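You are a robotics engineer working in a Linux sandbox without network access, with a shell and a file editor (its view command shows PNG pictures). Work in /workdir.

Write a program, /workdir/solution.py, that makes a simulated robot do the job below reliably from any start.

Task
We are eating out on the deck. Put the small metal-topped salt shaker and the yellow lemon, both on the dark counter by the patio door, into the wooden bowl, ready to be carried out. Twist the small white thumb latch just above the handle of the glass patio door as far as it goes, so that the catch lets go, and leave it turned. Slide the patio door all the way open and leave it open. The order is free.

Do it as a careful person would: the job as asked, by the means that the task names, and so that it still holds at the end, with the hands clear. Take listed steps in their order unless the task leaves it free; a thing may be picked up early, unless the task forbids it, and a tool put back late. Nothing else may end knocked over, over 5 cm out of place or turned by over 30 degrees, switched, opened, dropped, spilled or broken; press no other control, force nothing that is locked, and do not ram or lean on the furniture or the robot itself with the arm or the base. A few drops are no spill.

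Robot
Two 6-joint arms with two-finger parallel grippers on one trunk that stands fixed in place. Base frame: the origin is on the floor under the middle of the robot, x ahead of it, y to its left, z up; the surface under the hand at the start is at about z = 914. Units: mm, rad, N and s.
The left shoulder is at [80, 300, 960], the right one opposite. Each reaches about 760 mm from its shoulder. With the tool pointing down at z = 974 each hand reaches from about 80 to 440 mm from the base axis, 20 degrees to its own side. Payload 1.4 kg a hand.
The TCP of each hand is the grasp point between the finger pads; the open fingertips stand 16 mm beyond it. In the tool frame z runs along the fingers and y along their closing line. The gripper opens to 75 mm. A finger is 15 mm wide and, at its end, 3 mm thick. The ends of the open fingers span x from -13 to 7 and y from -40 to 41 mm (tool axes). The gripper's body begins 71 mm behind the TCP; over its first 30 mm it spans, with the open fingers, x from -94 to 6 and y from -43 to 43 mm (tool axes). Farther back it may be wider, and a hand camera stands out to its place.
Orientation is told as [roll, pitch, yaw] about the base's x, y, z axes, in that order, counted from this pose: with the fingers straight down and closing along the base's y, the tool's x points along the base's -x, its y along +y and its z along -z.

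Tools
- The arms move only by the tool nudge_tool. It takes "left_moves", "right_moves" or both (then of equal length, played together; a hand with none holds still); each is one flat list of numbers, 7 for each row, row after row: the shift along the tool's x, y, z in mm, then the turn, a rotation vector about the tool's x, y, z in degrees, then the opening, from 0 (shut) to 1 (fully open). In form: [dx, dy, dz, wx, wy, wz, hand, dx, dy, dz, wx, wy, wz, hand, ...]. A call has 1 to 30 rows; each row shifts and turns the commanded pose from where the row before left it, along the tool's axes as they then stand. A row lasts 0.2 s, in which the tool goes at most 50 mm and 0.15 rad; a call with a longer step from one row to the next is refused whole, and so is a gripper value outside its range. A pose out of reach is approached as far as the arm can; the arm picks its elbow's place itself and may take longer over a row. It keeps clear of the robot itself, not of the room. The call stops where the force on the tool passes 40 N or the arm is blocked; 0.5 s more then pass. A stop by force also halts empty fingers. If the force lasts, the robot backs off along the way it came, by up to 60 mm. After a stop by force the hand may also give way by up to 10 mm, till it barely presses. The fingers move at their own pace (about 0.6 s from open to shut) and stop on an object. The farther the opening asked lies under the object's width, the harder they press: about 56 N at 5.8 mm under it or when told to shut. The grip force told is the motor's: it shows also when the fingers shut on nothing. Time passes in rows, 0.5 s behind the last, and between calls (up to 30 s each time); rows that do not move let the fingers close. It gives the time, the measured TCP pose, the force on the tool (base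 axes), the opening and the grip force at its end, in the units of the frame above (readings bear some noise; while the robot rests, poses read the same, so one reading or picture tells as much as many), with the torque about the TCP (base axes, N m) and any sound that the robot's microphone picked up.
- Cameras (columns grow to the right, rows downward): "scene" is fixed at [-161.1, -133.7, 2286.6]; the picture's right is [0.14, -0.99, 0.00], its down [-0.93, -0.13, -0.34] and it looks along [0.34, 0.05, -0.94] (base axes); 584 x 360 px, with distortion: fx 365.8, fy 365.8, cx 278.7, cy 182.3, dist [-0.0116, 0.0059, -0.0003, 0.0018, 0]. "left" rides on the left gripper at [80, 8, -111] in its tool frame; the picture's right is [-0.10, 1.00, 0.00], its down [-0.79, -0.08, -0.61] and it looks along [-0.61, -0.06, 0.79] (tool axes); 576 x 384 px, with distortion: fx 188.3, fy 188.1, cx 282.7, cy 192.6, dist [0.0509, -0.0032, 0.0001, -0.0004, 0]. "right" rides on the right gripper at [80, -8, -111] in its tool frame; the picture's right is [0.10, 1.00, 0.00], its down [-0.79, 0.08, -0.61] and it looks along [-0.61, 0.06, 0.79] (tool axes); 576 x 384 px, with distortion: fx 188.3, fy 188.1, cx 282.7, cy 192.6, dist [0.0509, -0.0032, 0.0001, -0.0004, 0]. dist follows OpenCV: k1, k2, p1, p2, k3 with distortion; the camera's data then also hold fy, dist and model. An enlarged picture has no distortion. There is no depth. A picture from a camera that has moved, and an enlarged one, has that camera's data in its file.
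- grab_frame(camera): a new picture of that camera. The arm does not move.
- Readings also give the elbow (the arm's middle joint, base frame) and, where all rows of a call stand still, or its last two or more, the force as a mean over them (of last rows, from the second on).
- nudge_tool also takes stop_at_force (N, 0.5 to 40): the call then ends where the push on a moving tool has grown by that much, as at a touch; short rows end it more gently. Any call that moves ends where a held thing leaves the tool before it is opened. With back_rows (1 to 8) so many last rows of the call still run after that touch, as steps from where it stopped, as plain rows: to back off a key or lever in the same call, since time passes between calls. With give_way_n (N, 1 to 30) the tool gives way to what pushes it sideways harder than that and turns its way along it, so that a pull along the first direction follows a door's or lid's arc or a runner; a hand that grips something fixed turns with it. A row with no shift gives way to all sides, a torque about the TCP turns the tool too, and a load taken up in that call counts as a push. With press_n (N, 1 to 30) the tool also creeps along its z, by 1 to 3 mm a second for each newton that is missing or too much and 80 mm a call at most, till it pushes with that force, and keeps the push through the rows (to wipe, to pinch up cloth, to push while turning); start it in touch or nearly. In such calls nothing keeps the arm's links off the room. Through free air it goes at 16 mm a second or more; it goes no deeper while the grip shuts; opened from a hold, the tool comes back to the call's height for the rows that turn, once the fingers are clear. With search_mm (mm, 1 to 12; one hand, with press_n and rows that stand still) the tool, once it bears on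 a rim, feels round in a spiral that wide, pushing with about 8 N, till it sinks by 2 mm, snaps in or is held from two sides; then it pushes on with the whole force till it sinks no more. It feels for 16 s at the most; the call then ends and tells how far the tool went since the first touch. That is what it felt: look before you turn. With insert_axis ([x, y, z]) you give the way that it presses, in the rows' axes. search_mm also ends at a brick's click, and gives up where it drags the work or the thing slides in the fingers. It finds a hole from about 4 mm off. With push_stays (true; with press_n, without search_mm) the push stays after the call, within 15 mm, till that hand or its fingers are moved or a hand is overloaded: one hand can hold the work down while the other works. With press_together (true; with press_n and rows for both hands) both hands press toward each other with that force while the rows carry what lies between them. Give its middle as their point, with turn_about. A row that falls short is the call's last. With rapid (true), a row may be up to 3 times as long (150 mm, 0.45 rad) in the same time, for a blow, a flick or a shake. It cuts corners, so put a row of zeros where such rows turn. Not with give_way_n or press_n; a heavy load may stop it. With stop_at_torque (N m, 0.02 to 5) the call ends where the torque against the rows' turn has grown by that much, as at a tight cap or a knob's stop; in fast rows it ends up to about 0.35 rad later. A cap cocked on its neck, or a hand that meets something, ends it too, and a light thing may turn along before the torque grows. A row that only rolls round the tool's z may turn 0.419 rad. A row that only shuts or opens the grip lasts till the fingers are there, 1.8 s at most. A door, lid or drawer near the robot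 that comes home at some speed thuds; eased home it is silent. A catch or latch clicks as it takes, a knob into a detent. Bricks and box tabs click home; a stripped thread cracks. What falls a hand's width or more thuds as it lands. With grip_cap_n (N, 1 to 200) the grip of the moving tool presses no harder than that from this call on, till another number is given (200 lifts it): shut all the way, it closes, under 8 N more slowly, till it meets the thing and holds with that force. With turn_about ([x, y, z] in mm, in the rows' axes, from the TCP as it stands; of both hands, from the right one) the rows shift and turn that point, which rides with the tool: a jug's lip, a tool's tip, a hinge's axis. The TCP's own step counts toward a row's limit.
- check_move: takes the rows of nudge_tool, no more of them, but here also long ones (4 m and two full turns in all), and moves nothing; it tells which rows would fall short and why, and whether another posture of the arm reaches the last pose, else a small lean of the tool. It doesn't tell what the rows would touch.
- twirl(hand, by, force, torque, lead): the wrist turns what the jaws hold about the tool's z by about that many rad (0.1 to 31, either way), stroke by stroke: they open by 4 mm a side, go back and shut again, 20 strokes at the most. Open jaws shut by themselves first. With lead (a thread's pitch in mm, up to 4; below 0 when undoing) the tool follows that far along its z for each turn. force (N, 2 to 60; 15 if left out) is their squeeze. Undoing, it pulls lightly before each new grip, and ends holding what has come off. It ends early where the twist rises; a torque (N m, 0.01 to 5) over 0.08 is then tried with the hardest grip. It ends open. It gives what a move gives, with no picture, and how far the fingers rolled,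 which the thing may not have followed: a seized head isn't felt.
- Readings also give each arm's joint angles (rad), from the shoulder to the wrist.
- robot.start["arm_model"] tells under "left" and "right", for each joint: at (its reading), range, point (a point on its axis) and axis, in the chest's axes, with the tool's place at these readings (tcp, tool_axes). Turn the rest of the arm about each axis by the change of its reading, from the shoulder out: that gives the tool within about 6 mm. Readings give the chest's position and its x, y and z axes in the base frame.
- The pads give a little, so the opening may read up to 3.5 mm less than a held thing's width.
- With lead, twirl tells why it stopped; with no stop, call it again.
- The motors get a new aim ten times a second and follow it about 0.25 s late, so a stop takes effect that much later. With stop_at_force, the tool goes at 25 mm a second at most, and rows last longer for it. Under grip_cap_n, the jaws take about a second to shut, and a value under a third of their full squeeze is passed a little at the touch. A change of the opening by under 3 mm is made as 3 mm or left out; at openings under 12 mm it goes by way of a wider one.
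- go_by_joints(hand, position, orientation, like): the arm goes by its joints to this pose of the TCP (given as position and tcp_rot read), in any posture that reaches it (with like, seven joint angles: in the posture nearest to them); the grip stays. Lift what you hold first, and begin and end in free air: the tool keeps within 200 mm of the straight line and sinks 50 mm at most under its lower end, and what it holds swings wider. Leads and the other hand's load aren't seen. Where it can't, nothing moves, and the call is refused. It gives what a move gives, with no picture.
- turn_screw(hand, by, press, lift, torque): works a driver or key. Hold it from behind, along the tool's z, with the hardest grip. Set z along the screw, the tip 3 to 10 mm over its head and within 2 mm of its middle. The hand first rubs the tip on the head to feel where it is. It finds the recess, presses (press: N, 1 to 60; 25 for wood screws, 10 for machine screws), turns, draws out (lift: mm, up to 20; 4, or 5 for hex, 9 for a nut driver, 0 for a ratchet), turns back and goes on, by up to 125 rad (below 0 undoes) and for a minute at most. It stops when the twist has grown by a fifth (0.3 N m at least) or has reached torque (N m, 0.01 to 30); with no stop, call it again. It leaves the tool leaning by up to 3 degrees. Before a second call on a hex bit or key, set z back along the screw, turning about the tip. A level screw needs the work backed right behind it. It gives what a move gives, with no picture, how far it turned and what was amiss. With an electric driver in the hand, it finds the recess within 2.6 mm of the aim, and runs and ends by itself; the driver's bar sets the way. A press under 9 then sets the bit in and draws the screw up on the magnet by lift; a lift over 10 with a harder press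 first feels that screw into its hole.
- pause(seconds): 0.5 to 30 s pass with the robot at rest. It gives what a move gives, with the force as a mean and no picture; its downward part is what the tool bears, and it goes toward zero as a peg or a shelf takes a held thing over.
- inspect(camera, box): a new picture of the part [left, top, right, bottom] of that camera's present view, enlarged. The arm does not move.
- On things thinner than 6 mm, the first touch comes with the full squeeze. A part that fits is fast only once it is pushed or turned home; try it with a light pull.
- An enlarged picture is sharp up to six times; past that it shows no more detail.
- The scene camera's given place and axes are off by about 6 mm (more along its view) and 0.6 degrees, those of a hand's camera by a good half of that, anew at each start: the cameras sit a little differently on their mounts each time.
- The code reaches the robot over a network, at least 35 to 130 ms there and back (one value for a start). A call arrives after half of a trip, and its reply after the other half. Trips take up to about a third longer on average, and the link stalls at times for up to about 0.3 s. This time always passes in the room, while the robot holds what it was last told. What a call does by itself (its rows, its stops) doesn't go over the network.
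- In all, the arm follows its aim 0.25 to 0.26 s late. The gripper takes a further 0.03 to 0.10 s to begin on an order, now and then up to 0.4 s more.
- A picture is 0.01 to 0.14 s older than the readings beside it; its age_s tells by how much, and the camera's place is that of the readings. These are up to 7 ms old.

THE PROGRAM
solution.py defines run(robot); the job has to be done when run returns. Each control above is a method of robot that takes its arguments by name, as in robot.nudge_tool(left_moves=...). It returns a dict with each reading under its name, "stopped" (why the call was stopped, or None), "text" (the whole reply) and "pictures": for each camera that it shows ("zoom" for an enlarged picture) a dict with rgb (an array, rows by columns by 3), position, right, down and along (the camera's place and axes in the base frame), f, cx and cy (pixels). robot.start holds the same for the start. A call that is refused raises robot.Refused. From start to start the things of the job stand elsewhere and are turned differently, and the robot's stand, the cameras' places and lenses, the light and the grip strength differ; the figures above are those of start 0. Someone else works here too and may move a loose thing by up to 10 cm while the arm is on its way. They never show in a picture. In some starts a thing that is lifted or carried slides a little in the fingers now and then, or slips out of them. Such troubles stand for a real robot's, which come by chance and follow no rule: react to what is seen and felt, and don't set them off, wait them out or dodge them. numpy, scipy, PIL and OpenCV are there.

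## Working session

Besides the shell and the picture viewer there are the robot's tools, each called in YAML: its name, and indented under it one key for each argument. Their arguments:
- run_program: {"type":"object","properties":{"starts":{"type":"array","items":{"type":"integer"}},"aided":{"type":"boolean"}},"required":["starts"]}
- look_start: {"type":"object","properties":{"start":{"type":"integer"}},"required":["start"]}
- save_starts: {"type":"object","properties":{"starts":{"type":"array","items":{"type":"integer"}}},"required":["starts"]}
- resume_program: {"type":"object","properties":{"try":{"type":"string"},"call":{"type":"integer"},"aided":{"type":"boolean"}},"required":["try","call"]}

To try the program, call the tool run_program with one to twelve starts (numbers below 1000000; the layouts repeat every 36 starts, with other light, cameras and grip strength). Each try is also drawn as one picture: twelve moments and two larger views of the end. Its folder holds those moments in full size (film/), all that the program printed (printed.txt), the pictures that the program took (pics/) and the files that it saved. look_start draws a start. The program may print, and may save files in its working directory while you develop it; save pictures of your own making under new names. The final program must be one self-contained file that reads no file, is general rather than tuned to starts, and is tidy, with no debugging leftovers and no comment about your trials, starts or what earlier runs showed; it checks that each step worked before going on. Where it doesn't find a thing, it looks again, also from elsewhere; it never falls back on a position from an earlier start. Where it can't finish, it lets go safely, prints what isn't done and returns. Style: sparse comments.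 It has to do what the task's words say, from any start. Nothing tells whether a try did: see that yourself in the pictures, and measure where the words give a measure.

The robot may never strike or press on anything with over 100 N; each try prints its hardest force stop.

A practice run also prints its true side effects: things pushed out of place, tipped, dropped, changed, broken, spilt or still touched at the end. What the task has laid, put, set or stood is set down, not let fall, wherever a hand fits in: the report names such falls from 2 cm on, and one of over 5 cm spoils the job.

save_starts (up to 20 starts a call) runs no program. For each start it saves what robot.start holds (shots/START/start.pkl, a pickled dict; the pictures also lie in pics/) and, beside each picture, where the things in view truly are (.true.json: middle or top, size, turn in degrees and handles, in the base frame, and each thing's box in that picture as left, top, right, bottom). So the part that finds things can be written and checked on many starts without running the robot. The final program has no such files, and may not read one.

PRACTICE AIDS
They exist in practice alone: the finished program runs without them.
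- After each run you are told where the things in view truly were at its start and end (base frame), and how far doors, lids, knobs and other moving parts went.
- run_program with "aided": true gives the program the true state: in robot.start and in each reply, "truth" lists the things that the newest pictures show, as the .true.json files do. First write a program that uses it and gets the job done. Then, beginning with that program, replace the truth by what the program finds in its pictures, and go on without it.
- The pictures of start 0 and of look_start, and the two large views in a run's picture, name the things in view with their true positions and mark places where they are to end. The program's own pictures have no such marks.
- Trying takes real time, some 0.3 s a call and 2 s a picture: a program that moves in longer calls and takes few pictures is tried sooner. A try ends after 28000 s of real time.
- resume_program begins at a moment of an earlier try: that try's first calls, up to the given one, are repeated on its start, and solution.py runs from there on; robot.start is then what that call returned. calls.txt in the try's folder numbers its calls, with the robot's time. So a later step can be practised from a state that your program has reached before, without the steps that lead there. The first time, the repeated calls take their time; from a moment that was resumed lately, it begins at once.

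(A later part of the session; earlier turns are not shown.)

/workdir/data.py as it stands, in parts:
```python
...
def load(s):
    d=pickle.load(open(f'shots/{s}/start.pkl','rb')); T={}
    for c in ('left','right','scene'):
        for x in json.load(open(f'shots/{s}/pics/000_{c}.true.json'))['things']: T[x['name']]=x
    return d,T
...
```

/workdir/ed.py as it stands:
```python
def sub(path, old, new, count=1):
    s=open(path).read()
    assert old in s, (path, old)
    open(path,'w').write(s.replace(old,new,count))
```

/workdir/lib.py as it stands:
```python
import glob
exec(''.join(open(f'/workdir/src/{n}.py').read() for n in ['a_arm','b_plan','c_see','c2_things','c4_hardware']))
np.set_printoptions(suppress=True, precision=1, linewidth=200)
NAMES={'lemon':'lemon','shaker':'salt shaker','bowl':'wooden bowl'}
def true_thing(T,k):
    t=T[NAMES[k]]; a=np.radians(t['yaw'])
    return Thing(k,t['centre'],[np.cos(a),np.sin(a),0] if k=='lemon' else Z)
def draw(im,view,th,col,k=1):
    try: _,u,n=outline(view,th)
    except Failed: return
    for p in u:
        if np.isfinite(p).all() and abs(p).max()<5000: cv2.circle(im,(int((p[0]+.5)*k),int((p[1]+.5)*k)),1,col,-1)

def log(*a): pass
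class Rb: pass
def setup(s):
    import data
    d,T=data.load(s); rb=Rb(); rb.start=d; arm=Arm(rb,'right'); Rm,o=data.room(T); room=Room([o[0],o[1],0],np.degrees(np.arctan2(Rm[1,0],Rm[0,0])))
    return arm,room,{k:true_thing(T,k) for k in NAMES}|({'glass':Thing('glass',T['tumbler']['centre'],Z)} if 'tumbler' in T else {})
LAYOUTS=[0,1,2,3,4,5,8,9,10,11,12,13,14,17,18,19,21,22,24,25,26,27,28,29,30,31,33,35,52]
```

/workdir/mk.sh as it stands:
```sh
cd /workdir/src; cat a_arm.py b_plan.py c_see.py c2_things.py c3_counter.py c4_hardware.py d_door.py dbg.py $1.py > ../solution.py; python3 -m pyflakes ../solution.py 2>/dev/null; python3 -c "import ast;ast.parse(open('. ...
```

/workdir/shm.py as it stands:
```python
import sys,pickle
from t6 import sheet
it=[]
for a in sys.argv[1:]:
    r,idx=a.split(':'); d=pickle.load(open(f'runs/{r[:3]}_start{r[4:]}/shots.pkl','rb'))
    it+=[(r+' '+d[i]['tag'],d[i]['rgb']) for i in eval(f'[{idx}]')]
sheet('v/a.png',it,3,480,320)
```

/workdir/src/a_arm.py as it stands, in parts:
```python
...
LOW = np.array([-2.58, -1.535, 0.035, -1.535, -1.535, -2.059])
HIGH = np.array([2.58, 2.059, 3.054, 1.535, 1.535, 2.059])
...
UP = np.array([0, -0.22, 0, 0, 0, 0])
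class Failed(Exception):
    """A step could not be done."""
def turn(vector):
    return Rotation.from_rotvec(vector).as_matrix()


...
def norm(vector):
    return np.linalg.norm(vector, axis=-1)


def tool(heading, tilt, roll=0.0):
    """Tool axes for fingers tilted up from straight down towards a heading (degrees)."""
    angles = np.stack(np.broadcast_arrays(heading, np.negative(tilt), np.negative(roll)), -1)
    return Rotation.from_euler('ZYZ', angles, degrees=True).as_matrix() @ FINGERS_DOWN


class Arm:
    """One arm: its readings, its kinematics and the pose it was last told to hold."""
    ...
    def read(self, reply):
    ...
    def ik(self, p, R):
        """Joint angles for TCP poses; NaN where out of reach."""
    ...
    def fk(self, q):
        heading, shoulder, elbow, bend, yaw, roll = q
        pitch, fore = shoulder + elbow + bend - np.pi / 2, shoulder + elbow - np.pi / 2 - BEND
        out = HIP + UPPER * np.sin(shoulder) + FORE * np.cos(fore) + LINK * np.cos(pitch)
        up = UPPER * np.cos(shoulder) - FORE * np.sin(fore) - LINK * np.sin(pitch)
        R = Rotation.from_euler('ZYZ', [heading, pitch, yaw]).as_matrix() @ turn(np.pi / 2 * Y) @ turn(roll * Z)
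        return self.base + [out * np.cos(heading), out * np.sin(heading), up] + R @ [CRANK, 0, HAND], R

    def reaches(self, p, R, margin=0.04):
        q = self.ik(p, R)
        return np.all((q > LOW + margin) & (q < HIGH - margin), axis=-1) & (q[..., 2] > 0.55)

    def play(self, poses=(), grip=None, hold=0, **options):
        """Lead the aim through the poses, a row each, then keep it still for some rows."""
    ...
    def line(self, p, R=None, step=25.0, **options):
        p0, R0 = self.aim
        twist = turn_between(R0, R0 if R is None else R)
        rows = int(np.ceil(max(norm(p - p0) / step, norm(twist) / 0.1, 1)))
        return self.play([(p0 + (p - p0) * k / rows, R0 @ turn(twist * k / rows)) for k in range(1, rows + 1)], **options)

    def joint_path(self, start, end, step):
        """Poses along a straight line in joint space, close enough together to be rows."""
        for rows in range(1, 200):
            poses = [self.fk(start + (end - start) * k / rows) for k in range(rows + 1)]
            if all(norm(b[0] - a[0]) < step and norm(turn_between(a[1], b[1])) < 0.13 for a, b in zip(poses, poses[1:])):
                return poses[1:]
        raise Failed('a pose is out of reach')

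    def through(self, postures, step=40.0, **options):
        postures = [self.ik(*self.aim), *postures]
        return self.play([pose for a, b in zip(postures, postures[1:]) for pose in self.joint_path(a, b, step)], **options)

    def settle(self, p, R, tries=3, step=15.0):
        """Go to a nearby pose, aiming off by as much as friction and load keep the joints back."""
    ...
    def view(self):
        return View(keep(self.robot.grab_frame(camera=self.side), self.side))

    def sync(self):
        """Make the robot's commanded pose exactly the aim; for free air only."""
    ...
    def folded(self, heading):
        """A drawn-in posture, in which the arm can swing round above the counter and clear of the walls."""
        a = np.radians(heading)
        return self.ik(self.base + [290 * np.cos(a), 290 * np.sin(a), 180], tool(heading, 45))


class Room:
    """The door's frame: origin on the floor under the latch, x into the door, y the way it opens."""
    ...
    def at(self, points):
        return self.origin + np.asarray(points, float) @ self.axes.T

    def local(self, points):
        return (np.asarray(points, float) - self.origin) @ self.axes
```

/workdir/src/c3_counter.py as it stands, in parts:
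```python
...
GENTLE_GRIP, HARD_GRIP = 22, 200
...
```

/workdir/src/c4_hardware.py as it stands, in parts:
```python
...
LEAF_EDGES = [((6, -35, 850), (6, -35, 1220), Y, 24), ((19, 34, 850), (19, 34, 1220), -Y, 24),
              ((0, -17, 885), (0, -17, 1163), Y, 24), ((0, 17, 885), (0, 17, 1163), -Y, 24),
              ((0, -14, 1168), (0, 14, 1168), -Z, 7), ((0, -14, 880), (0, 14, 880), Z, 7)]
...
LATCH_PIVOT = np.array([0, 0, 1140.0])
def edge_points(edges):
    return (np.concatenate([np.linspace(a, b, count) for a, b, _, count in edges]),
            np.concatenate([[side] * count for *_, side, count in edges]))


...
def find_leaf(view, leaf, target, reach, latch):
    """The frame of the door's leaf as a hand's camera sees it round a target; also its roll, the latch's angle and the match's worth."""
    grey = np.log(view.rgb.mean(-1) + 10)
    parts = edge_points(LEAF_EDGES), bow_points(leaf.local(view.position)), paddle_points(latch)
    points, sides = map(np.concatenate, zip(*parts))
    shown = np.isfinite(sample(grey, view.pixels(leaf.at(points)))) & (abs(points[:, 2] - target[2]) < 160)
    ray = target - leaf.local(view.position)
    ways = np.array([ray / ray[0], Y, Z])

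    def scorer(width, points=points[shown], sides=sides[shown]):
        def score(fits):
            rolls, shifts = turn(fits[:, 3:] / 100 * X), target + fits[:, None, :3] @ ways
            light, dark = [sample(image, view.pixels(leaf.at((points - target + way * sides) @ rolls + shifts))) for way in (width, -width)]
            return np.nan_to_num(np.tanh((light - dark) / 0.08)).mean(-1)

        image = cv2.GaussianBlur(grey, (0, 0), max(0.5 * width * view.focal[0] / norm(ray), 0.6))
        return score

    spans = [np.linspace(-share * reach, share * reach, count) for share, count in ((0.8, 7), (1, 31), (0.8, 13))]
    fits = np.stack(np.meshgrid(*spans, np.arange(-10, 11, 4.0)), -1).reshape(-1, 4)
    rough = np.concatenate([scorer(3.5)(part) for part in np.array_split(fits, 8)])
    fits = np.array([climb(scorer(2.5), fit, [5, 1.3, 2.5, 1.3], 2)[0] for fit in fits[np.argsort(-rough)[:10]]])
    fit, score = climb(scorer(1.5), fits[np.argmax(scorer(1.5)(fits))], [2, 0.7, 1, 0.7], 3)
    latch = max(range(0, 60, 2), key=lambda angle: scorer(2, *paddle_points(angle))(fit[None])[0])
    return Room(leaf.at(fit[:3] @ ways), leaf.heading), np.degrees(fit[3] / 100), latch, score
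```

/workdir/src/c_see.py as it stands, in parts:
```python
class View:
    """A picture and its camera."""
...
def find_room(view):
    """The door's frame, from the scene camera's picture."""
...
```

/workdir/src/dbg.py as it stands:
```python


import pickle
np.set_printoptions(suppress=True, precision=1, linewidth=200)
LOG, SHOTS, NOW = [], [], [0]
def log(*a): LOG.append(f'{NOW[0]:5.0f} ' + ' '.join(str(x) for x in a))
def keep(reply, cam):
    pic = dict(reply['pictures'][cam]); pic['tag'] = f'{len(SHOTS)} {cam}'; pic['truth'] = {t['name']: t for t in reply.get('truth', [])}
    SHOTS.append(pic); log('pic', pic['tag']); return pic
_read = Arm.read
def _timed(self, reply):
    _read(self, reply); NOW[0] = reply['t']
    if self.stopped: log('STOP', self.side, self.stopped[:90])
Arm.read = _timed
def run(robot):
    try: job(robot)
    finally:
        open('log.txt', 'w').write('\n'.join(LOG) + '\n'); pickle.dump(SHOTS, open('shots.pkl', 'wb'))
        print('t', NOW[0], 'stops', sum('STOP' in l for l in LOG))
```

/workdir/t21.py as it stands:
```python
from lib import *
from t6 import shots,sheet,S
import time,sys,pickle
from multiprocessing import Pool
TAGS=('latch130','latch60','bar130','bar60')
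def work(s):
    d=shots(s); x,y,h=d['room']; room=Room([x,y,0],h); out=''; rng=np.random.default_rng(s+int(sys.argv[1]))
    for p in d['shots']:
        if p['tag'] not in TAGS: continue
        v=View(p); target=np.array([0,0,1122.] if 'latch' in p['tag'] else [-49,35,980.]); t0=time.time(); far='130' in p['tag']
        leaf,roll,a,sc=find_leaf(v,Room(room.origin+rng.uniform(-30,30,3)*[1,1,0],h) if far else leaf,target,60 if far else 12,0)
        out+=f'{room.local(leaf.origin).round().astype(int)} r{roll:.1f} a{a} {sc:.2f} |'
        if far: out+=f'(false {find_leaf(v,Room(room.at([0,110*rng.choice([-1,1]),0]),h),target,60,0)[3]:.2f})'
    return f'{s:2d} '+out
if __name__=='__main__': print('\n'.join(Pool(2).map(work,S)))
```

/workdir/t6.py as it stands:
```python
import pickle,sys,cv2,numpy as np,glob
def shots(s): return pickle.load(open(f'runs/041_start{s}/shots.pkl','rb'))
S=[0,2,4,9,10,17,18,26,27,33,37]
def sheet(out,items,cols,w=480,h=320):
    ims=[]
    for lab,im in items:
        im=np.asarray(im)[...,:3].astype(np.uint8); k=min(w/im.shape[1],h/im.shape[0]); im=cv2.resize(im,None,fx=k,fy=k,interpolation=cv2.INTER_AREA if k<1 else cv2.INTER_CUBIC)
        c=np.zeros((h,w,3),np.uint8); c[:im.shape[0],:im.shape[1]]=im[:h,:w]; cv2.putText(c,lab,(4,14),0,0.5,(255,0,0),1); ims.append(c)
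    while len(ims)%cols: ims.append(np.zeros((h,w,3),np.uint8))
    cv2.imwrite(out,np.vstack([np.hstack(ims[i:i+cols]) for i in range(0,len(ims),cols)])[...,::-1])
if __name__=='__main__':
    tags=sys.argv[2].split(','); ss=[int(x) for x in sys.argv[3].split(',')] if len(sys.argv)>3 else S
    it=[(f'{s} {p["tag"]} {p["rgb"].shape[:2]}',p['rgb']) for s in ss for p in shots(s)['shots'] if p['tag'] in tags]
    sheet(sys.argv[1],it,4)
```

```bash
cd /workdir && cp src/d_door.py src/d_door_aided.py && cat > src/d_door.py <<'E'


LATCH_HOLD, LATCH_TURN = np.array([0, 0, 1122.0]), 50
BAR, BAR_DEPTH, TRAVEL = np.array([-49.0, 35.0, 980.0]), 18.0, 740.0
STEADY_LEAD, FLEX = 0.16, 0.37


def draw_in(arm):
    return arm.through([arm.folded(np.degrees(arm.q[0]))])


def face(arm, leaf, target, latch):
    """Bring the hand before a point of the door's leaf and see the leaf from there."""
    R = tool(leaf.heading, 90)
    q = arm.ik(leaf.at(target - 130 * X), R)
    if not arm.through([arm.folded(np.degrees(arm.q[0])), arm.folded(np.degrees(q[0])), q], grip=55):
        raise Failed('the way to the door is blocked')
    arm.sync()
    for aside in (0, 45, -45):
        if aside:
            arm.line(leaf.at(target + [-140, aside, 0]))
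        seen, roll, angle, score = find_leaf(arm.view(), leaf, target, 60, latch)
        log('leaf', arm.side, leaf.local(seen.origin), f'roll {roll:.1f} latch {angle} {score:.2f}')
        if score > 0.52:
            return seen, angle
    raise Failed("the door's handle is nowhere to be seen")


def close_in(arm, leaf, target, latch):
    """See the leaf again from just before the point; gives its frame and the roll that sets the hand level."""
    arm.settle(leaf.at(target - 62 * X), tool(leaf.heading, 90), tries=2)
    seen, roll, angle, score = find_leaf(arm.view(), leaf, target, 12, latch)
    log('near', leaf.local(seen.origin), f'roll {roll:.1f} latch {angle} {score:.2f}')
    if score < 0.45:
        raise Failed("the door's handle is not where it was")
    return seen, roll


def twist_latch(arm, leaf, angle):
    """Grip the latch's paddle as it stands and roll the hand about its pivot till it meets its stop."""
    def pose(degrees, back):
        about = turn(-np.radians(degrees) * leaf.into)
        return leaf.at(LATCH_PIVOT - back * X) + about @ (LATCH_HOLD - LATCH_PIVOT), about @ tool(leaf.heading, 90)

    def turned():
        return -np.degrees(Rotation.from_matrix(arm.R @ tool(leaf.heading, 90).T).as_rotvec() @ leaf.into)

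    leaf, roll = close_in(arm, leaf, LATCH_HOLD, angle)
    first = angle + roll
    arm.play(grip=29, hold=1)
    arm.settle(*pose(first, 46))
    arm.play(hold=12, press_n=4)
    depth = -leaf.local(arm.p)[0]
    log('touch', leaf.local(arm.p), arm.force, arm.stopped)
    arm.line(*pose(first, depth + 2))
    arm.play(grip=0, hold=4, grip_cap_n=HARD_GRIP)
    if not 9 < arm.opening < 17:
        raise Failed('the latch is not in the grip')
    log('latch grip', arm.opening, leaf.local(arm.p), turned())
    aim = LATCH_TURN + roll
    arm.play([pose(degrees, depth + 2) for degrees in np.linspace(first, aim, 14)[1:]])
    log('latch', turned(), arm.torque, 'click' in arm.text, arm.stopped, arm.opening)
    while aim - turned() < 7 and aim < LATCH_TURN + 25:
        aim += 3
        arm.play([pose(aim, depth + 2)])
        log('latch', aim, turned(), arm.torque, 'click' in arm.text, arm.stopped, arm.opening)
    arm.line(*pose(turned() + 1, depth + 2))
    arm.play(grip=29, hold=3)
    arm.line(arm.aim[0] - 70 * leaf.into, step=15)


def undo_latch(arm, room):
    """Turn the latch till it is seen to stand at its stop; gives the door's frame as the hand saw it."""
    leaf, angle = face(arm, room, LATCH_HOLD, 0)
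    for _ in range(4):
        try:
            twist_latch(arm, leaf, angle if angle > 6 else 0)
        except Failed as trouble:
            print(f'Trying again: {trouble}.')
            arm.play(grip=29, hold=3)
            arm.line(arm.aim[0] - 60 * leaf.into, step=15)
        arm.line(leaf.at(LATCH_HOLD - 110 * X), tool(leaf.heading, 90), grip=55)
        leaf, _, angle, score = find_leaf(arm.view(), leaf, LATCH_HOLD, 20, LATCH_TURN)
        log('latch seen', angle, f'{score:.2f}')
        if angle >= LATCH_TURN - 6:
            return leaf
    raise Failed('the latch would not turn')


def bar_pose(room, bar, slant):
    R = tool(room.heading + slant, 90)
    return bar + BAR_DEPTH * R[..., 2], R


def slant_of(arm, room):
    z = room.axes.T @ arm.R[:, 2]
    return np.degrees(np.arctan2(z[1], z[0]))


def best_slant(arm, room, bar, side):
    """The hand's slant to the door that lines it up best with the slide, so that the soft wrist bears little."""
    beside_jamb = side > 0 and room.local(bar)[1] < 150
    slants = side * np.arange(30.0, 48.0 if beside_jamb else 71.0)
    worth = abs(slants)
    for ahead in (0, 80):
        q = arm.ik(*bar_pose(room, bar + ahead * room.along, slants))
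        worth = worth - 60 * np.maximum(1.1 - np.nan_to_num(q[:, 2]), 0) - 1000 * np.maximum(abs(q[:, 4] + 0.05) - 1.42, 0)
    return slants[np.argmax(worth)]


def take_bar(arm, room, bar, slant):
    """With the fingers round the bar, turn the hand to a slant and grip; gives the bar's place as felt."""
    start = slant_of(arm, room)
    arm.play(grip=44, hold=3)
    arm.line(*bar_pose(room, bar, start))
    arm.play([bar_pose(room, bar, s) for s in np.linspace(start, slant, int(abs(slant - start) / 6) + 2)[1:]])
    arm.sync()
    arm.play(grip=0, hold=4, grip_cap_n=HARD_GRIP)
    log('bar', slant, arm.opening, room.local(arm.p), room.local(arm.aim[0]), slant_of(arm, room).round())
    if not 10 < arm.opening < 24:
        raise Failed('the handle is not in the grip')
    across = arm.R[:, 1] * [1, 1, 0]
    return bar + across * ((arm.p - bar) @ across)


def heave(arm, room, bar, side, need):
    """Move the door on by a finger's width.

    The arm can keep up only STEADY_LEAD at its first joint. Leaning across the track spares that joint;
    where this isn't enough, the door gets a short tug instead of a steady pull."""
    outward = (bar - arm.base) * [1, 1, 0]
    outward /= norm(outward)

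    def felt(force):
        return np.hypot(0.92 * abs(force @ outward) + 10, 0.92 * np.cross(outward, force)[2] + 1.5)

    def posture(force):
        p = arm.p + FLEX * (force + arm.force) @ room.along * room.along
        q = arm.ik(np.r_[p[:2], room.at(BAR)[2]], tool(room.heading + slant_of(arm, room), 90))
        return np.clip((q if np.isfinite(q).all() else arm.q) + give @ force, LOW + 0.01, HIGH - 0.01)

    give = arm.give(arm.q, bar)
    ways = [room.along + side * across * room.into for across in np.arange(0.15, 0.66, 0.05)]
    for way in ways:
        if (need + 2.5) * give[0] @ way < STEADY_LEAD + 0.01 and felt((need + 2.5) * way) < 38.5:
            heave.info = f'glide k{abs(way @ room.into):.2f}'
            return arm.through([posture((need + 2.5) * way)], step=22, hold=2)
    way = ways[0]
    steady = posture(way * min(need, (STEADY_LEAD - 0.01) / (give[0] @ way)))
    peak = max(pull for pull in np.arange(20, min(need + 9, 39), 0.5) if felt(pull * way) < 41)
    heave.info = f'tug {peak:.1f}'
    ramp = arm.joint_path(arm.ik(*arm.aim), steady, 25)
    return arm.play(ramp + [arm.fk(q) for q in [steady] * 2 + [posture(peak * way)] * 3 + [steady]], rapid=True)


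class Door:
    """The sliding door: how far it is open, and the force that it takes."""

    def __init__(self, left, right, room):
        self.left, self.right, self.room = left, right, room
        self.travel, self.need = 0.0, 19.0

    def slide(self, arm, room, bar, side, until):
        """Lead the gripped handle along its track, pulling (side -1) or pushing (side 1), while this grip serves."""
        held, first, idle = arm.R.T @ (bar - arm.p), self.travel, 0
        while self.travel < until and idle < (3 if self.travel > TRAVEL - 30 else 10):
            off = abs(slant_of(arm, room) - best_slant(arm, room, bar, side))
            if self.travel > first + 40 and (off > 12 or abs(arm.q[4]) > 1.48 or arm.q[2] < 0.6):
                break
            why = ''
            if not heave(arm, room, bar, side, self.need):
                why = arm.stopped
                arm.sync()
            if arm.opening < 8:
                raise Failed('the handle slipped from the grip')
            bar = arm.p + arm.R @ held + FLEX * (arm.force @ room.along) * room.along
            bar[2] = room.at(BAR)[2]
            moved = room.local(bar)[1] - BAR[1] - self.travel
            self.travel += moved
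            log(f'{self.travel:.0f} s{slant_of(arm, room):.0f} need{self.need:.1f} {heave.info} d{moved:.1f}', (room.axes.T @ arm.force).round(), arm.torque, arm.opening, why[11:50])
            idle = idle + 1 if moved < 3 else 0
            self.need = min(self.need + np.interp(moved, [2, 8, 16, 30], [2, 0.3, 0, -1.5]), 34)
        self.need -= 2 * idle
        for _ in range(2):
            arm.through([arm.q], step=25)
        return bar, idle >= 3

    def work(self, arm, until):
        """Take the handle with one hand and move it so far along the track, or until it goes no farther."""
        leaf, _ = face(arm, Room(self.room.at(self.travel * Y), self.room.heading), BAR, LATCH_TURN)
        try:
            leaf, _ = close_in(arm, leaf, BAR, LATCH_TURN)
            room, bar = Room(leaf.at(-self.travel * Y), leaf.heading), leaf.at(BAR)
            arm.line(*bar_pose(room, bar, 0), step=12, grip=44)
            middle, stuck = room.local(arm.base)[1] - BAR[1] + 10, False
            while not stuck and self.travel < until:
                side = 1 if self.travel > middle - 15 else -1
                bar = take_bar(arm, room, bar, 0)
                bar = take_bar(arm, room, bar, best_slant(arm, room, bar, side))
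                bar, stuck = self.slide(arm, room, bar, side, until if side > 0 else middle)
        finally:
            log('end', self.travel)
            arm.play(grip=44, hold=3)
            arm.line(arm.aim[0] - 60 * arm.aim[1][:, 2])
            arm.line(arm.aim[0] - 60 * leaf.into)
            draw_in(arm)

    def open(self):
        """The left hand does the work; the right one first brings the handle within its reach, if need be."""
        x, y, _ = self.room.local(self.left.base) - BAR
        for _ in range(5):
            try:
                if np.hypot(x, y - self.travel) > 675 and self.travel < y:
                    self.work(self.right, y - np.sqrt(660**2 - x**2))
                self.right.through([self.right.folded(np.degrees(self.right.q[0])), self.right.folded(self.room.heading - 40)])
                self.work(self.left, np.inf)
                if self.travel > TRAVEL - 30:
                    return
            except Failed as trouble:
                print(f'Trying again: {trouble}.')
                log('TROUBLE', trouble)
        raise Failed(f'the door got only {self.travel:.0f} mm open')
E
cat > src/x16.py <<'E'
def job(robot):
    room, score = find_room(View(robot.start['pictures']['scene']))
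    log('room', room.origin, room.heading, score)
    left, right = Arm(robot, 'left'), Arm(robot, 'right')
    for arm in (right, left):
        arm.through([arm.q + 1.5 * UP, arm.folded(np.degrees(arm.q[0]))])
    arm = right if right.reaches(room.at(LATCH_HOLD), tool(room.heading, 90)) else left
    leaf = undo_latch(arm, room)
    draw_in(arm)
    Door(left, right, leaf).open()
E
sh mk.sh x16
```

```text
(no output)
```

run_program:
  starts: [9,0,17,2]

```text
start 9: the program crashed; ended at 150 s after 98 calls; force stops 0; side effects: patio door was not taken as far as it goes; picture: runs/045_start9/film.png
truly, at the start (base frame, mm): salt shaker middle [405.0, -635.0, 958.0], turned 87.0 degrees; wooden bowl middle [185.0, -666.0, 970.0], turned -115.0 degrees; lemon middle [438.0, -712.0, 942.0], turned 14.0 degrees; patio door latch middle [671.0, -152.0, 1132.0], turned to -0.0 degrees (shut 0.0, open 50.0); patio door middle [698.0, 247.0, 993.0], slid to 0.0 (shut 0.0, open 740.0)
truly, at the end (base frame, mm): salt shaker middle [405.0, -635.0, 958.0], turned 87.0 degrees; wooden bowl middle [185.0, -666.0, 970.0], turned -115.0 degrees; lemon middle [438.0, -712.0, 942.0], turned 14.0 degrees; patio door latch middle [671.0, -122.0, 1141.0], turned to 50.0 degrees (shut 0.0, open 50.0); patio door middle [698.0, 280.0, 993.0], slid to 33.0 (shut 0.0, open 740.0)
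truly, parts that move: patio door latch turns from 0 (shut) to 50 (open) degrees: -0 at the start, -0 to 50 on the way, 50 at the end; patio door slides from 0 (shut) to 740 (open) mm: 0 at the start, 0 to 33 on the way, 33 at the end
Trying again: the door's handle is nowhere to be seen.
Trying again: the door's handle is nowhere to be seen.
Trying again: the door's handle is nowhere to be seen.
Trying again: the door's handle is nowhere to be seen.
Trying again: the door's handle is nowhere to be seen.
t 149.8 stops 3
Traceback (most recent call last):
  File "solution.py", line 1090, in run
    try: job(robot)
         ~~~^^^^^^^
  File "solution.py", line 1103, in job
    Door(left, right, leaf).open()
    ~~~~~~~~~~~~~~~~~~~~~~~~~~~~^^
  File "solution.py", line 1074, in open
    raise Failed(f'the door got only {self.travel:.0f} mm open')
<run_path>.Failed: the door got only 35 mm open

start 0: the program ran to its end; ended at 274 s after 187 calls; force stops 3, the hardest at 40 N; side effects: none; picture: runs/045_start0/film.png
truly, at the start (base frame, mm): salt shaker middle [359.0, -577.0, 958.0], turned -38.0 degrees; wooden bowl middle [131.0, -691.0, 970.0], turned 84.0 degrees; lemon middle [406.0, -753.0, 942.0], turned -28.0 degrees; patio door latch middle [621.0, -102.0, 1132.0], turned to -0.0 degrees (shut 0.0, open 50.0); patio door middle [648.0, 297.0, 993.0], slid to 0.0 (shut 0.0, open 740.0); tumbler middle [300.0, -818.0, 960.0], turned -90.0 degrees; top counter drawer middle [203.0, -827.0, 802.0], slid to 0.0 (shut 0.0, open 400.0)
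truly, at the end (base frame, mm): salt shaker middle [359.0, -577.0, 958.0], turned -38.0 degrees; wooden bowl middle [131.0, -691.0, 970.0], turned 84.0 degrees; lemon middle [406.0, -753.0, 942.0], turned -28.0 degrees; patio door latch middle [621.0, 635.0, 1141.0], turned to 49.9 degrees (shut 0.0, open 50.0); patio door middle [648.0, 1037.0, 993.0], slid to 740.0 (shut 0.0, open 740.0); tumbler middle [300.0, -818.0, 960.0], turned -90.0 degrees; fan wall switch middle [583.0, -796.0, 1092.0], turned to 6.0 degrees (shut -6.0, open 6.0); cookbook middle [405.0, -766.0, 1468.0], turned -91.0 degrees
truly, parts that move: patio door latch turns from 0 (shut) to 50 (open) degrees: -0 at the start, -0 to 50 on the way, 49.9 at the end; patio door slides from 0 (shut) to 740 (open) mm: 0 at the start, 0 to 740 on the way, 740 at the end; top counter drawer slides from 0 (shut) to 400 (open) mm: 0 at the start, 0 to 0 on the way, 0 at the end; fan wall switch turns from -6 (shut) to 6 (open) degrees: 6 at the start, 6 to 6 on the way, 6 at the end
t 273.7 stops 9

start 17: the program ran to its end; ended at 261 s after 152 calls; force stops 0; side effects: none; picture: runs/045_start17/film.png
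truly, at the start (base frame, mm): salt shaker middle [601.0, -99.0, 958.0], turned 49.0 degrees; wooden bowl middle [515.0, -315.0, 970.0], turned -28.0 degrees; lemon middle [723.0, -201.0, 942.0], turned -114.0 degrees; patio door latch middle [546.0, 402.0, 1132.0], turned to -0.0 degrees (shut 0.0, open 50.0); patio door middle [283.0, 704.0, 993.0], slid to 0.0 (shut 0.0, open 740.0)
truly, at the end (base frame, mm): salt shaker middle [601.0, -99.0, 958.0], turned 49.0 degrees; wooden bowl middle [515.0, -315.0, 970.0], turned -28.0 degrees; lemon middle [723.0, -201.0, 942.0], turned -114.0 degrees; patio door latch middle [45.0, 903.0, 1141.0], turned to 49.9 degrees (shut 0.0, open 50.0); patio door middle [-220.0, 1207.0, 993.0], slid to 712.0 (shut 0.0, open 740.0)
truly, parts that move: patio door latch turns from 0 (shut) to 50 (open) degrees: -0 at the start, -0 to 50 on the way, 49.9 at the end; patio door slides from 0 (shut) to 740 (open) mm: 0 at the start, 0 to 712 on the way, 712 at the end
t 260.8 stops 0

start 2: the program crashed; ended at 258 s after 167 calls; force stops 2, the hardest at 40 N; side effects: patio door was not taken as far as it goes; picture: runs/045_start2/film.png
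truly, at the start (base frame, mm): salt shaker middle [431.0, -607.0, 958.0], turned -53.0 degrees; wooden bowl middle [187.0, -656.0, 970.0], turned 88.0 degrees; lemon middle [476.0, -781.0, 942.0], turned 85.0 degrees; patio door latch middle [721.0, -152.0, 1132.0], turned to -0.0 degrees (shut 0.0, open 50.0); patio door middle [748.0, 247.0, 993.0], slid to 0.0 (shut 0.0, open 740.0)
truly, at the end (base frame, mm): salt shaker middle [431.0, -607.0, 958.0], turned -53.0 degrees; wooden bowl middle [187.0, -656.0, 970.0], turned 88.0 degrees; lemon middle [476.0, -781.0, 942.0], turned 85.0 degrees; patio door latch middle [721.0, -2.0, 1141.0], turned to 49.9 degrees (shut 0.0, open 50.0); patio door middle [748.0, 401.0, 993.0], slid to 153.2 (shut 0.0, open 740.0)
truly, parts that move: patio door latch turns from 0 (shut) to 50 (open) degrees: -0 at the start, -0 to 50 on the way, 49.9 at the end; patio door slides from 0 (shut) to 740 (open) mm: 0 at the start, 0 to 153.2 on the way, 153.2 at the end
Trying again: the door's handle is nowhere to be seen.
Trying again: the door's handle is nowhere to be seen.
Trying again: the door's handle is nowhere to be seen.
Trying again: the door's handle is nowhere to be seen.
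Trying again: the door's handle is nowhere to be seen.
t 258.0 stops 22
Traceback (most recent call last):
  File "solution.py", line 1090, in run
    try: job(robot)
         ~~~^^^^^^^
  File "solution.py", line 1103, in job
    Door(left, right, leaf).open()
    ~~~~~~~~~~~~~~~~~~~~~~~~~~~~^^
  File "solution.py", line 1074, in open
    raise Failed(f'the door got only {self.travel:.0f} mm open')
<run_path>.Failed: the door got only 154 mm open
```

```bash
cd /workdir && grep -v "settle\|pic" runs/045_start9/log.txt | head -32 | cut -c1-140; echo; grep "leaf\|near\|latch\|touch" runs/045_start2/log.txt | head -17| cut -c1-140; echo; tail -22 runs/045_start17/log.txt | cut -c1-140; python3 shm.py 045_9:2,5 045_2:5
```

```text
    0 room [ 668.3 -145.    -0. ] -0.14 0.76943266
   10 leaf right [-2.2  2.8 42.1] roll -1.9 latch 2 0.68
   13 near [ -8.8  -2.  -13.1] roll -1.3 latch 2 0.65
   19 touch [ -22.3    0.7 1120.6] [-5.9 -0.7 -2.5] None
   22 latch grip 11.9 [ -22.7    1.5 1119.5] -1.539893305833167
   25 latch 43.41134850887682 [ 0.6 -0.3 -0.9] False None 12.6
   26 latch 51.65240326585231 46.50652913626032 [ 0.5 -0.2 -1.1] False None 12.6
   26 latch 54.65240326585231 48.51038507884727 [ 0.8 -0.  -0.9] True None 12.6
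   27 latch 57.65240326585231 49.20091537712625 [ 1.1  0.1 -0.9] False None 12.6
   33 latch seen 50 0.71
   40 leaf right [-2.3  4.4 11.2] roll -4.1 latch 52 0.65
   44 near [ 5.6 -2.7 -2. ] roll -3.8 latch 58 0.54
   52 bar 0 19.4 [-33.1  34.1 982.9] [-31.  35. 980.] -2.0
   59 bar 47.0 18.0 [-37.7  44.5 979.4] [-36.7  47.8 980. ] 45.0
   61 4 s46 need19.0 glide k0.15 d3.7 [  4. -20.   2.] [1.1 1.  1. ] 18.0 
   62 4 s46 need20.5 glide k0.15 d0.5 [  5. -22.   2.] [1.1 1.2 1. ] 18.0 
   63 5 s46 need22.5 glide k0.15 d0.4 [  6. -24.   2.] [1.2 1.1 1. ] 18.0 
   64 STOP right stopped in row 3 (right hand): the arm was blocked (hand on something outside); the comman
   65 1 s44 need24.5 glide k0.20 d-3.1 [-1.  1.  0.] [ 0.2  0.1 -0.1] 16.3 row 3 (right hand): the arm was blocked
   67 12 s44 need26.5 glide k0.40 d10.5 [  3. -24.   2.] [1.5 1.3 0.8] 16.7 
   69 18 s44 need26.7 glide k0.40 d6.2 [  5. -24.   2.] [1.5 1.3 0.9] 17.0 
   70 STOP right stopped in row 6 (right hand): the arm was blocked (hand on something outside); the comman
   71 26 s41 need27.5 tug 36.0 d8.3 [ 1. -1.  0.] [0.2 0.1 0.2] 16.3 row 6 (right hand): the arm was blocked
   74 STOP right stopped in row 11 (right hand): the arm was blocked (hand on something outside); the comma
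   74 35 s39 need27.8 tug 36.0 d8.0 [ 2. -1. -0.] [ 0.2 -0.1 -0.1] 16.3 row 11 (right hand): the arm was blocke
   76 end 34.51679883384152
   91 leaf left [ 11.  -47.8   6. ] roll 3.4 latch 0 0.39
   93 leaf left [ -5.9 -38.9 -19.5] roll 3.2 latch 52 0.42
   95 leaf left [ 26.8  -6.9 -31.2] roll 3.1 latch 46 0.45
   95 TROUBLE the door's handle is nowhere to be seen
  104 leaf left [ 35.3  -4.2 -24.8] roll 3.2 latch 48 0.49
  106 leaf left [-10.5 -37.2 -17.7] roll 3.5 latch 48 0.43

   10 leaf right [-4.   7.9  7.6] roll -0.3 latch 0 0.77
   12 near [14.   1.7  1.1] roll 0.2 latch 0 0.70
   18 touch [ -24.3    0.4 1124.8] [-8.  -1.2 -2. ] None
   20 latch grip 11.9 [ -24.    -4.  1124.3] 0.13553155235604467
   24 latch 48.00065285699242 [ 0.2 -0.6 -0.6] False None 11.9
   24 latch 53.15355268909506 50.40773441690826 [ 0.3 -0.1 -0.7] True None 11.9
   25 latch 56.15355268909506 50.6942082224851 [ 0.8  0.  -0.5] False None 12.1
   26 latch 59.15355268909506 51.209805610267914 [ 1.2  0.1 -0.4] False None 12.1
   32 latch seen 48 0.71
   40 leaf right [3.1 3.  3.2] roll -0.3 latch 32 0.62
   44 near [-2.6 -1.2  1.3] roll -0.1 latch 24 0.55
  198 leaf left [ 21.   -3.  -34.1] roll -5.1 latch 34 0.46
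  200 leaf left [ 32.   -7.7 -38.1] roll -3.4 latch 50 0.44
  203 leaf left [ 28.   -5.9 -29.8] roll -5.4 latch 46 0.41
  212 leaf left [ 36.1  -5.5 -31.4] roll -4.5 latch 46 0.46
  214 leaf left [ 27.   -6.3 -40.3] roll -3.4 latch 48 0.44
  217 leaf left [ 25.4  -5.4 -30.5] roll -5.6 latch 44 0.43

  210 651 s60 need34.0 tug 33.5 d2.2 [ -1. -31.  -1.] [0.1 1.  0.7] 17.6 
  212 654 s60 need34.0 tug 33.5 d3.1 [ -1. -31.  -1.] [0.2 0.9 0.6] 17.6 
  214 656 s60 need34.0 tug 33.5 d2.1 [ -1. -31.  -2.] [0.4 1.  0.6] 17.6 
  216 661 s60 need34.0 tug 33.5 d4.7 [  1. -27.  -0.] [0.2 1.1 0.8] 17.6 
  219 663 s60 need34.0 tug 33.5 d2.5 [ -1. -31.  -2.] [0.5 1.1 0.6] 17.6 
  221 666 s60 need34.0 tug 33.5 d2.9 [ -1. -30.  -2.] [0.5 1.1 0.6] 17.6 
  223 670 s60 need34.0 tug 33.5 d3.4 [ -0. -30.  -2.] [0.5 1.2 0.7] 17.6 
  225 672 s60 need34.0 tug 33.5 d2.7 [ -1. -31.  -2.] [0.5 1.1 0.3] 17.6 
  227 676 s60 need34.0 tug 33.5 d3.2 [  1. -29.  -2.] [0.3 1.1 0.6] 17.6 
  229 679 s60 need34.0 tug 33.5 d3.4 [ -2. -31.  -3.] [0.6 1.1 0.3] 17.6 
  231 685 s60 need34.0 tug 33.5 d6.5 [ -0. -28.  -2.] [0.3 1.  0.3] 17.6 
  233 690 s60 need34.0 tug 33.5 d4.6 [ -1. -30.  -2.] [0.4 1.1 0.3] 17.6 
  235 694 s60 need34.0 tug 33.5 d4.0 [ -2. -31.  -2.] [0.5 1.1 0.3] 17.6 
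  237 698 s60 need34.0 tug 33.5 d3.8 [ -0. -30.  -3.] [0.1 1.  0.5] 17.6 
  239 701 s60 need34.0 tug 33.5 d2.8 [ -1. -29.  -2.] [0.4 1.1 0.7] 17.6 
  241 704 s60 need34.0 tug 33.5 d3.0 [ -2. -31.  -4.] [0.9 1.1 0.4] 17.4 
  243 705 s60 need34.0 tug 33.5 d1.8 [ -0. -31.  -2.] [0.6 1.1 0.6] 17.4 
  245 709 s60 need34.0 tug 33.5 d3.5 [ -0. -29.  -2.] [0.6 1.1 0.5] 17.4 
  247 712 s60 need34.0 tug 33.5 d2.9 [  1. -30.  -3.] [0.4 1.  0.5] 17.4 
  249 714 s60 need34.0 tug 33.5 d2.6 [ -2. -31.  -1.] [0.2 1.  0.6] 17.6 
  251 717 s60 need34.0 tug 33.5 d3.0 [ -1. -30.  -1.] [-0.   0.9  0.5] 17.6 
  254 end 717.3736461356227
```

View /workdir/v/a.png

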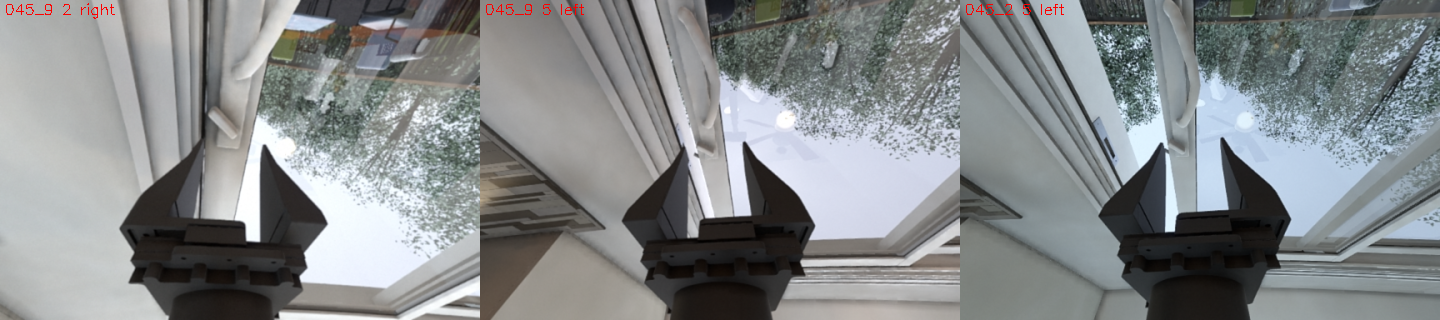

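```bash
cd /workdir && grep -v "settle\|pic\|STOP" runs/045_start0/log.txt | sed -n 11,200p | sed 's/row \([0-9]*\) (.* hand): the /r\1 /; s/need/n/' | cut -c1-88
```

```text
   48 leaf left [2.3 0.5 1.4] roll -2.5 latch 46 0.73
   51 near [0.5 2.6 1.9] roll -2.3 latch 48 0.67
   60 bar 0 16.7 [-32.7  37.6 982.8] [-31.  35. 980.] -1.0
   67 bar -70.0 14.2 [-43.8  21.1 982.9] [-42.8  21.  980. ] -69.0
   69 2 s-68 n19.0 glide k0.15 d1.7 [  6. -23.   1.] [0.4 0.3 0.4] 14.1 
   70 3 s-68 n21.0 glide k0.15 d1.1 [  2. -22.   2.] [0.4 0.2 0.4] 14.1 
   72 3 s-68 n23.0 glide k0.15 d0.1 [  2. -25.   0.] [0.3 0.1 1. ] 14.1 
   73 5 s-68 n25.0 glide k0.15 d2.0 [  4. -25.   2.] [0.3 0.1 0.9] 14.1 
   74 11 s-68 n27.0 glide k0.20 d6.3 [  1. -24.   2.] [ 0.2 -0.   0.9] 14.1 
   75 24 s-69 n27.8 glide k0.25 d13.2 [ -7. -20.   1.] [ 0.2 -0.1  1. ] 14.1 
   76 36 s-70 n27.9 glide k0.25 d11.9 [  2. -22.   2.] [ 0.3 -0.   1. ] 14.1 
   78 49 s-70 n28.1 glide k0.25 d13.2 [  2. -23.   3.] [0.3 0.  1.1] 14.2 
   79 65 s-71 n28.2 glide k0.30 d15.9 [  4. -22.   3.] [0.3 0.  1. ] 14.2 
   80 85 s-72 n28.2 glide k0.30 d19.5 [  1. -21.   2.] [0.3 0.1 0.9] 14.2 
   81 104 s-72 n27.8 glide k0.30 d19.0 [  3. -21.   2.] [0.2 0.  1. ] 14.3 
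   82 122 s-73 n27.5 glide k0.30 d18.6 [  6. -22.   1.] [0.4 0.1 0.5] 14.2 
   84 138 s-73 n27.2 glide k0.30 d16.2 [  6. -22.   2.] [0.3 0.1 0.9] 14.3 
   85 159 s-73 n27.2 glide k0.30 d20.9 [  8. -21.   3.] [0.2 0.2 0.8] 14.2 
   86 178 s-73 n26.6 glide k0.30 d18.5 [  9. -21.   1.] [0.3 0.3 0.3] 14.3 
   87 196 s-73 n26.4 glide k0.30 d17.7 [ 10. -22.   2.] [0.3 0.3 0.3] 14.3 
   88 216 s-73 n26.2 glide k0.30 d20.4 [ 11. -20.   2.] [0.3 0.4 0.1] 14.2 
   89 234 s-72 n25.7 glide k0.30 d17.9 [ 12. -21.   2.] [ 0.4  0.5 -0.3] 14.2 
   91 249 s-72 n25.5 glide k0.30 d15.5 [ 10. -22.   2.] [ 0.5  0.6 -0.3] 14.2 
   92 267 s-71 n25.5 glide k0.30 d17.6 [ 11. -21.   2.] [ 0.5  0.6 -0.2] 14.2 
   93 284 s-70 n25.4 glide k0.35 d16.9 [ 10. -21.   2.] [ 0.5  0.5 -0.4] 14.2 
   94 300 s-69 n25.3 glide k0.40 d16.5 [ 14. -22.   2.] [ 0.5  0.5 -0.4] 14.2 
   96 315 s-68 n25.2 glide k0.45 d15.1 [ 20. -21.   3.] [ 0.6  0.8 -0.3] 14.2 
   97 333 s-67 n25.3 glide k0.60 d17.6 [ 15. -21.  -0.] [ 0.5  0.5 -0.4] 14.1 
  100 361 s-64 n25.1 tug 34.0 d28.3 [-2. -0.  0.] [0.2 0.  0.4] 14.1 r7 arm was blocked 
  102 371 s-62 n23.8 glide k0.15 d9.3 [  2. -24.   1.] [ 0.5  0.5 -0.1] 14.1 
  111 bar 0 16.7 [-33.4 406.2 974.8] [-34.5 405.7 980. ] -1.0
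  118 bar 63.0 17.1 [-42.2 421.2 979. ] [-44.3 422.7 980. ] 60.0
  120 383 s58 n24.0 glide k0.40 d12.3 [ -1. -24.   4.] [ 2.   0.6 -0.7] 17.1 
  122 399 s58 n24.2 glide k0.30 d15.8 [  2. -23.   4.] [ 1.6  0.8 -0.4] 17.1 
  123 414 s57 n24.2 glide k0.20 d14.9 [  6. -22.   4.] [ 1.6  1.  -0.1] 17.2 
  124 425 s56 n24.2 glide k0.15 d11.6 [  7. -23.   3.] [ 1.9  0.9 -0.2] 17.2 
  133 bar 0 16.9 [-35.4 460.6 976.3] [-34.9 460.3 980. ] -1.0
  141 bar 69.0 16.9 [-43.8 475.4 979.7] [-46.5 477.7 980. ] 65.0
  143 438 s64 n24.4 glide k0.20 d12.8 [  4. -22.   4.] [ 2.   0.8 -0.6] 16.9 
  144 451 s63 n24.5 glide k0.20 d13.2 [  7. -23.   3.] [ 1.8  0.9 -0.3] 16.9 
  145 466 s62 n24.6 glide k0.15 d14.4 [  8. -21.   3.] [1.4 1.4 0.2] 17.0 
  146 480 s61 n24.7 glide k0.15 d14.1 [  7. -22.   2.] [ 1.8  1.1 -0.1] 17.0 
  148 493 s60 n24.7 glide k0.15 d12.9 [ 11. -23.   4.] [1.1 1.8 0.7] 17.0 
  149 506 s59 n24.8 glide k0.15 d12.8 [ 12. -22.   2.] [1.  1.9 1.2] 17.0 
  150 516 s58 n25.0 glide k0.15 d10.2 [ 12. -23.   3.] [0.8 2.  1.4] 17.1 
  160 bar 0 17.5 [-37.6 549.3 983. ] [-36.6 550.8 980. ] -2.0
  167 bar 70.0 17.0 [-45.8 563.7 980.4] [-48.5 566.7 980. ] 66.0
  169 529 s66 n25.2 glide k0.20 d13.2 [  7. -21.   3.] [0.3 2.  1.2] 17.0 
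  171 542 s65 n25.3 glide k0.15 d12.6 [  9. -21.   4.] [0.3 2.1 1.2] 17.0 
  172 555 s64 n25.4 glide k0.15 d13.3 [ 12. -21.   4.] [0.4 2.  1.2] 17.0 
  173 566 s63 n25.5 glide k0.15 d11.1 [  7. -23.   2.] [0.5 1.8 1.2] 17.1 
  174 575 s62 n25.7 glide k0.15 d9.4 [ 10. -22.   3.] [0.6 2.  1.3] 17.0 
  175 586 s60 n25.9 glide k0.20 d10.3 [ 10. -22.   2.] [0.7 2.  1.3] 17.1 
  176 597 s59 n26.2 glide k0.20 d11.3 [ 10. -21.   2.] [0.8 1.9 1.3] 17.1 
  178 607 s58 n26.3 glide k0.20 d10.2 [  9. -22.   2.] [0.8 2.  1.3] 17.1 
  188 bar 0 17.3 [-39.  641.7 983.3] [-38.7 642.3 980. ] -1.0
  195 bar 70.0 17.5 [-47.6 653.9 980. ] [-50.5 659.  980. ] 67.0
  197 618 s66 n26.5 glide k0.20 d10.4 [  3. -23.   2.] [0.5 1.5 1. ] 17.3 
  199 629 s65 n26.8 glide k0.20 d11.4 [  8. -21.   1.] [0.5 1.6 1.1] 17.3 
  200 639 s63 n26.9 glide k0.20 d9.7 [  6. -21.   1.] [0.6 1.6 1.1] 17.4 
  201 649 s62 n27.2 glide k0.20 d10.1 [ 11. -20.   3.] [0.6 1.7 1.1] 17.4 
  202 658 s60 n27.4 glide k0.20 d8.8 [  7. -22.   2.] [0.6 1.7 1.1] 17.4 
  203 665 s58 n27.7 glide k0.20 d6.8 [  7. -22.   2.] [0.8 1.7 1.2] 17.4 
  204 671 s57 n28.3 glide k0.25 d6.2 [  3. -24.   1.] [0.9 1.6 1.1] 17.4 
  214 bar 0 17.1 [-40.9 706.8 982.1] [-40.6 705.7 980. ] -1.0
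  222 bar 70.0 17.6 [-48.6 717.9 980.2] [-52.4 723.9 980. ] 67.0
  225 687 s64 n29.1 tug 35.0 d16.0 [-2. -1.  0.] [0.2 0.  0.1] 17.3 r11 arm was blocked
  228 702 s61 n29.1 tug 35.0 d15.2 [ 2. -0.  2.] [-0.3  0.2 -0. ] 17.4 r10 arm was block
  232 717 s59 n29.1 tug 35.0 d15.4 [2. 1. 0.] [0.1 0.1 0.1] 17.4 r10 arm was blocked
  235 727 s56 n29.2 tug 35.0 d9.7 [-3. -2.  1.] [ 0.  -0.1 -0.1] 17.4 r11 arm was blocke
  244 bar 0 16.9 [-35.3 763.8 984. ] [-35.7 762.  980. ] -1.0
  252 bar 70.0 17.5 [-47.3 778.3 981.1] [-47.5 780.9 980. ] 68.0
  255 742 s65 n29.4 tug 34.5 d15.2 [ 2.  1. -1.] [0.1 0.1 0. ] 16.9 r10 arm was blocked
  258 742 s65 n29.4 tug 34.5 d-0.0 [-1. -0. -1.] [ 0.4 -0.2 -0.4] 17.0 r10 force on the 
  262 743 s64 n31.4 tug 34.5 d0.6 [3. 1. 1.] [ 0.  -0.  -0.2] 17.0 r10 force on the to
  265 742 s63 n33.4 tug 34.5 d-0.5 [-1. -1. -2.] [ 0.4 -0.2 -0.4] 17.0 r10 force on the 
  267 end 742.284318085895
```

```bash
cd /workdir && python3 - <<'E'
from ed import sub
p='src/d_door.py'
sub(p,'def heave(arm, room, bar, side, need):','def heave(arm, room, bar, side, need, most):')
sub(p,'felt((need + 2.5) * way) < 38.5:','felt((need + 2.5) * way) < most - 1.5:')
sub(p,'if felt(pull * way) < 41)','if felt(pull * way) < most)')
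sub(p,'self.travel, self.need = 0.0, 19.0','self.travel, self.need, self.most = 0.0, 21.0, 41.0')
sub(p,'''        held, first, idle = arm.R.T @ (bar - arm.p), self.travel, 0
''','''        held, first, farthest, idle = arm.R.T @ (bar - arm.p), self.travel, self.travel, 0
''')
sub(p,'''            why = ''
            if not heave(arm, room, bar, side, self.need):
                why = arm.stopped
                arm.sync()
''','''            stop = '' if heave(arm, room, bar, side, self.need, self.most) else arm.stopped
            if stop:
                arm.sync()
''')
sub(p,"arm.opening, why[11:50])","arm.opening, self.most, stop[11:50])")
sub(p,'''            idle = idle + 1 if moved < 3 else 0
''','''            idle, farthest = (idle + 1, farthest) if self.travel < farthest + 2.5 else (0, self.travel)
            self.most = np.clip(self.most + (-1 if 'force' in stop else moved < 6 and self.need > 29), 39, 48)
''')
sub(p,"Room(self.room.at(self.travel * Y), self.room.heading), BAR, LATCH_TURN)","Room(self.room.at(self.travel * Y) * [1, 1, 0], self.room.heading), BAR, LATCH_TURN)")
E
cat > t23.py <<'E'
from lib import *
import pickle,sys
import lib
src=open('src/c4_hardware.py').read()
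V={'asis':src,'drop':src.replace('edge_points(LEAF_EDGES)','edge_points(LEAF_EDGES[1:])'),
 'abs':src.replace('return np.nan_to_num(np.tanh((light - dark) / 0.08)).mean(-1)','t=np.nan_to_num(np.tanh((light - dark) / 0.08)); return np.where(points[:,1]<-34,abs(t),t).mean(-1)'),
 'abs2':src.replace('return np.nan_to_num(np.tanh((light - dark) / 0.08)).mean(-1)','t=np.nan_to_num(np.tanh((light - dark) / 0.08)); return np.where((points[:,1]<-34)|(points[:,0]>15),abs(t),t).mean(-1)')}
for s,o,idx in ((9,[670,-150+33,0],(5,6,7)),(2,[720,-150+153,0],(5,6,7)),(0,[620,-94,0],(3,4))):
    d=pickle.load(open(f'runs/045_start{s}/shots.pkl','rb'))
    for name,code in V.items():
        exec(code); out=f'{s} {name:5s}'
        for i in idx:
            leaf,roll,a,sc=find_leaf(View(d[i]),Room(o,0),np.array([-49,35,980.]),60,50); out+=f' {(leaf.origin-o).round()} r{roll:.1f} a{a} {sc:.2f} |'
        print(out)
E
python3 t23.py
```

```text
9 asis  [ -8. -45.  -5.] r3.4 a54 0.44 | [-29. -31.  15.] r3.4 a48 0.44 | [-21. -59.  43.] r3.6 a54 0.45 |
9 drop  [13.  2.  9.] r3.3 a46 0.61 | [12.  1. 10.] r3.8 a46 0.57 | [ 9. -1.  5.] r2.9 a48 0.61 |
9 abs   [13.  2.  9.] r3.2 a46 0.65 | [14.  1. 10.] r3.7 a48 0.61 | [ 9. -1.  5.] r2.9 a48 0.66 |
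9 abs2  [3. 3. 2.] r3.8 a46 0.65 | [14.  1. 10.] r3.7 a48 0.61 | [-0. -1. -0.] r3.7 a48 0.73 |
2 asis  [ 15.   5. -27.] r-4.6 a36 0.47 | [ 33.  -0. -26.] r-3.4 a52 0.45 | [ 12. -61.  10.] r-5.3 a16 0.37 |
2 drop  [ 31.   4. -21.] r-4.4 a48 0.58 | [ 30.   0. -27.] r-3.7 a48 0.48 | [ 23.   3. -21.] r-5.6 a44 0.52 |
2 abs   [ 31.   4. -20.] r-4.3 a46 0.61 | [ 32.  -0. -27.] r-3.5 a52 0.52 | [ 24.   3. -20.] r-5.6 a46 0.56 |
2 abs2  [ 20.   5. -27.] r-3.7 a46 0.62 | [ 30.   0. -27.] r-3.4 a50 0.52 | [ 22.   3. -21.] r-4.9 a44 0.65 |
0 asis  [ 8. -4.  2.] r-2.4 a46 0.73 | [ 8. -1.  4.] r-2.4 a48 0.67 |
0 drop  [ 8. -4.  2.] r-2.4 a46 0.69 | [ 8. -1.  4.] r-2.4 a48 0.65 |
0 abs   [ 8. -4.  2.] r-2.4 a46 0.73 | [ 8. -1.  4.] r-2.4 a48 0.67 |
0 abs2  [ 7. -3.  2.] r-2.5 a46 0.75 | [ 6. -0.  3.] r-1.8 a48 0.71 |
```

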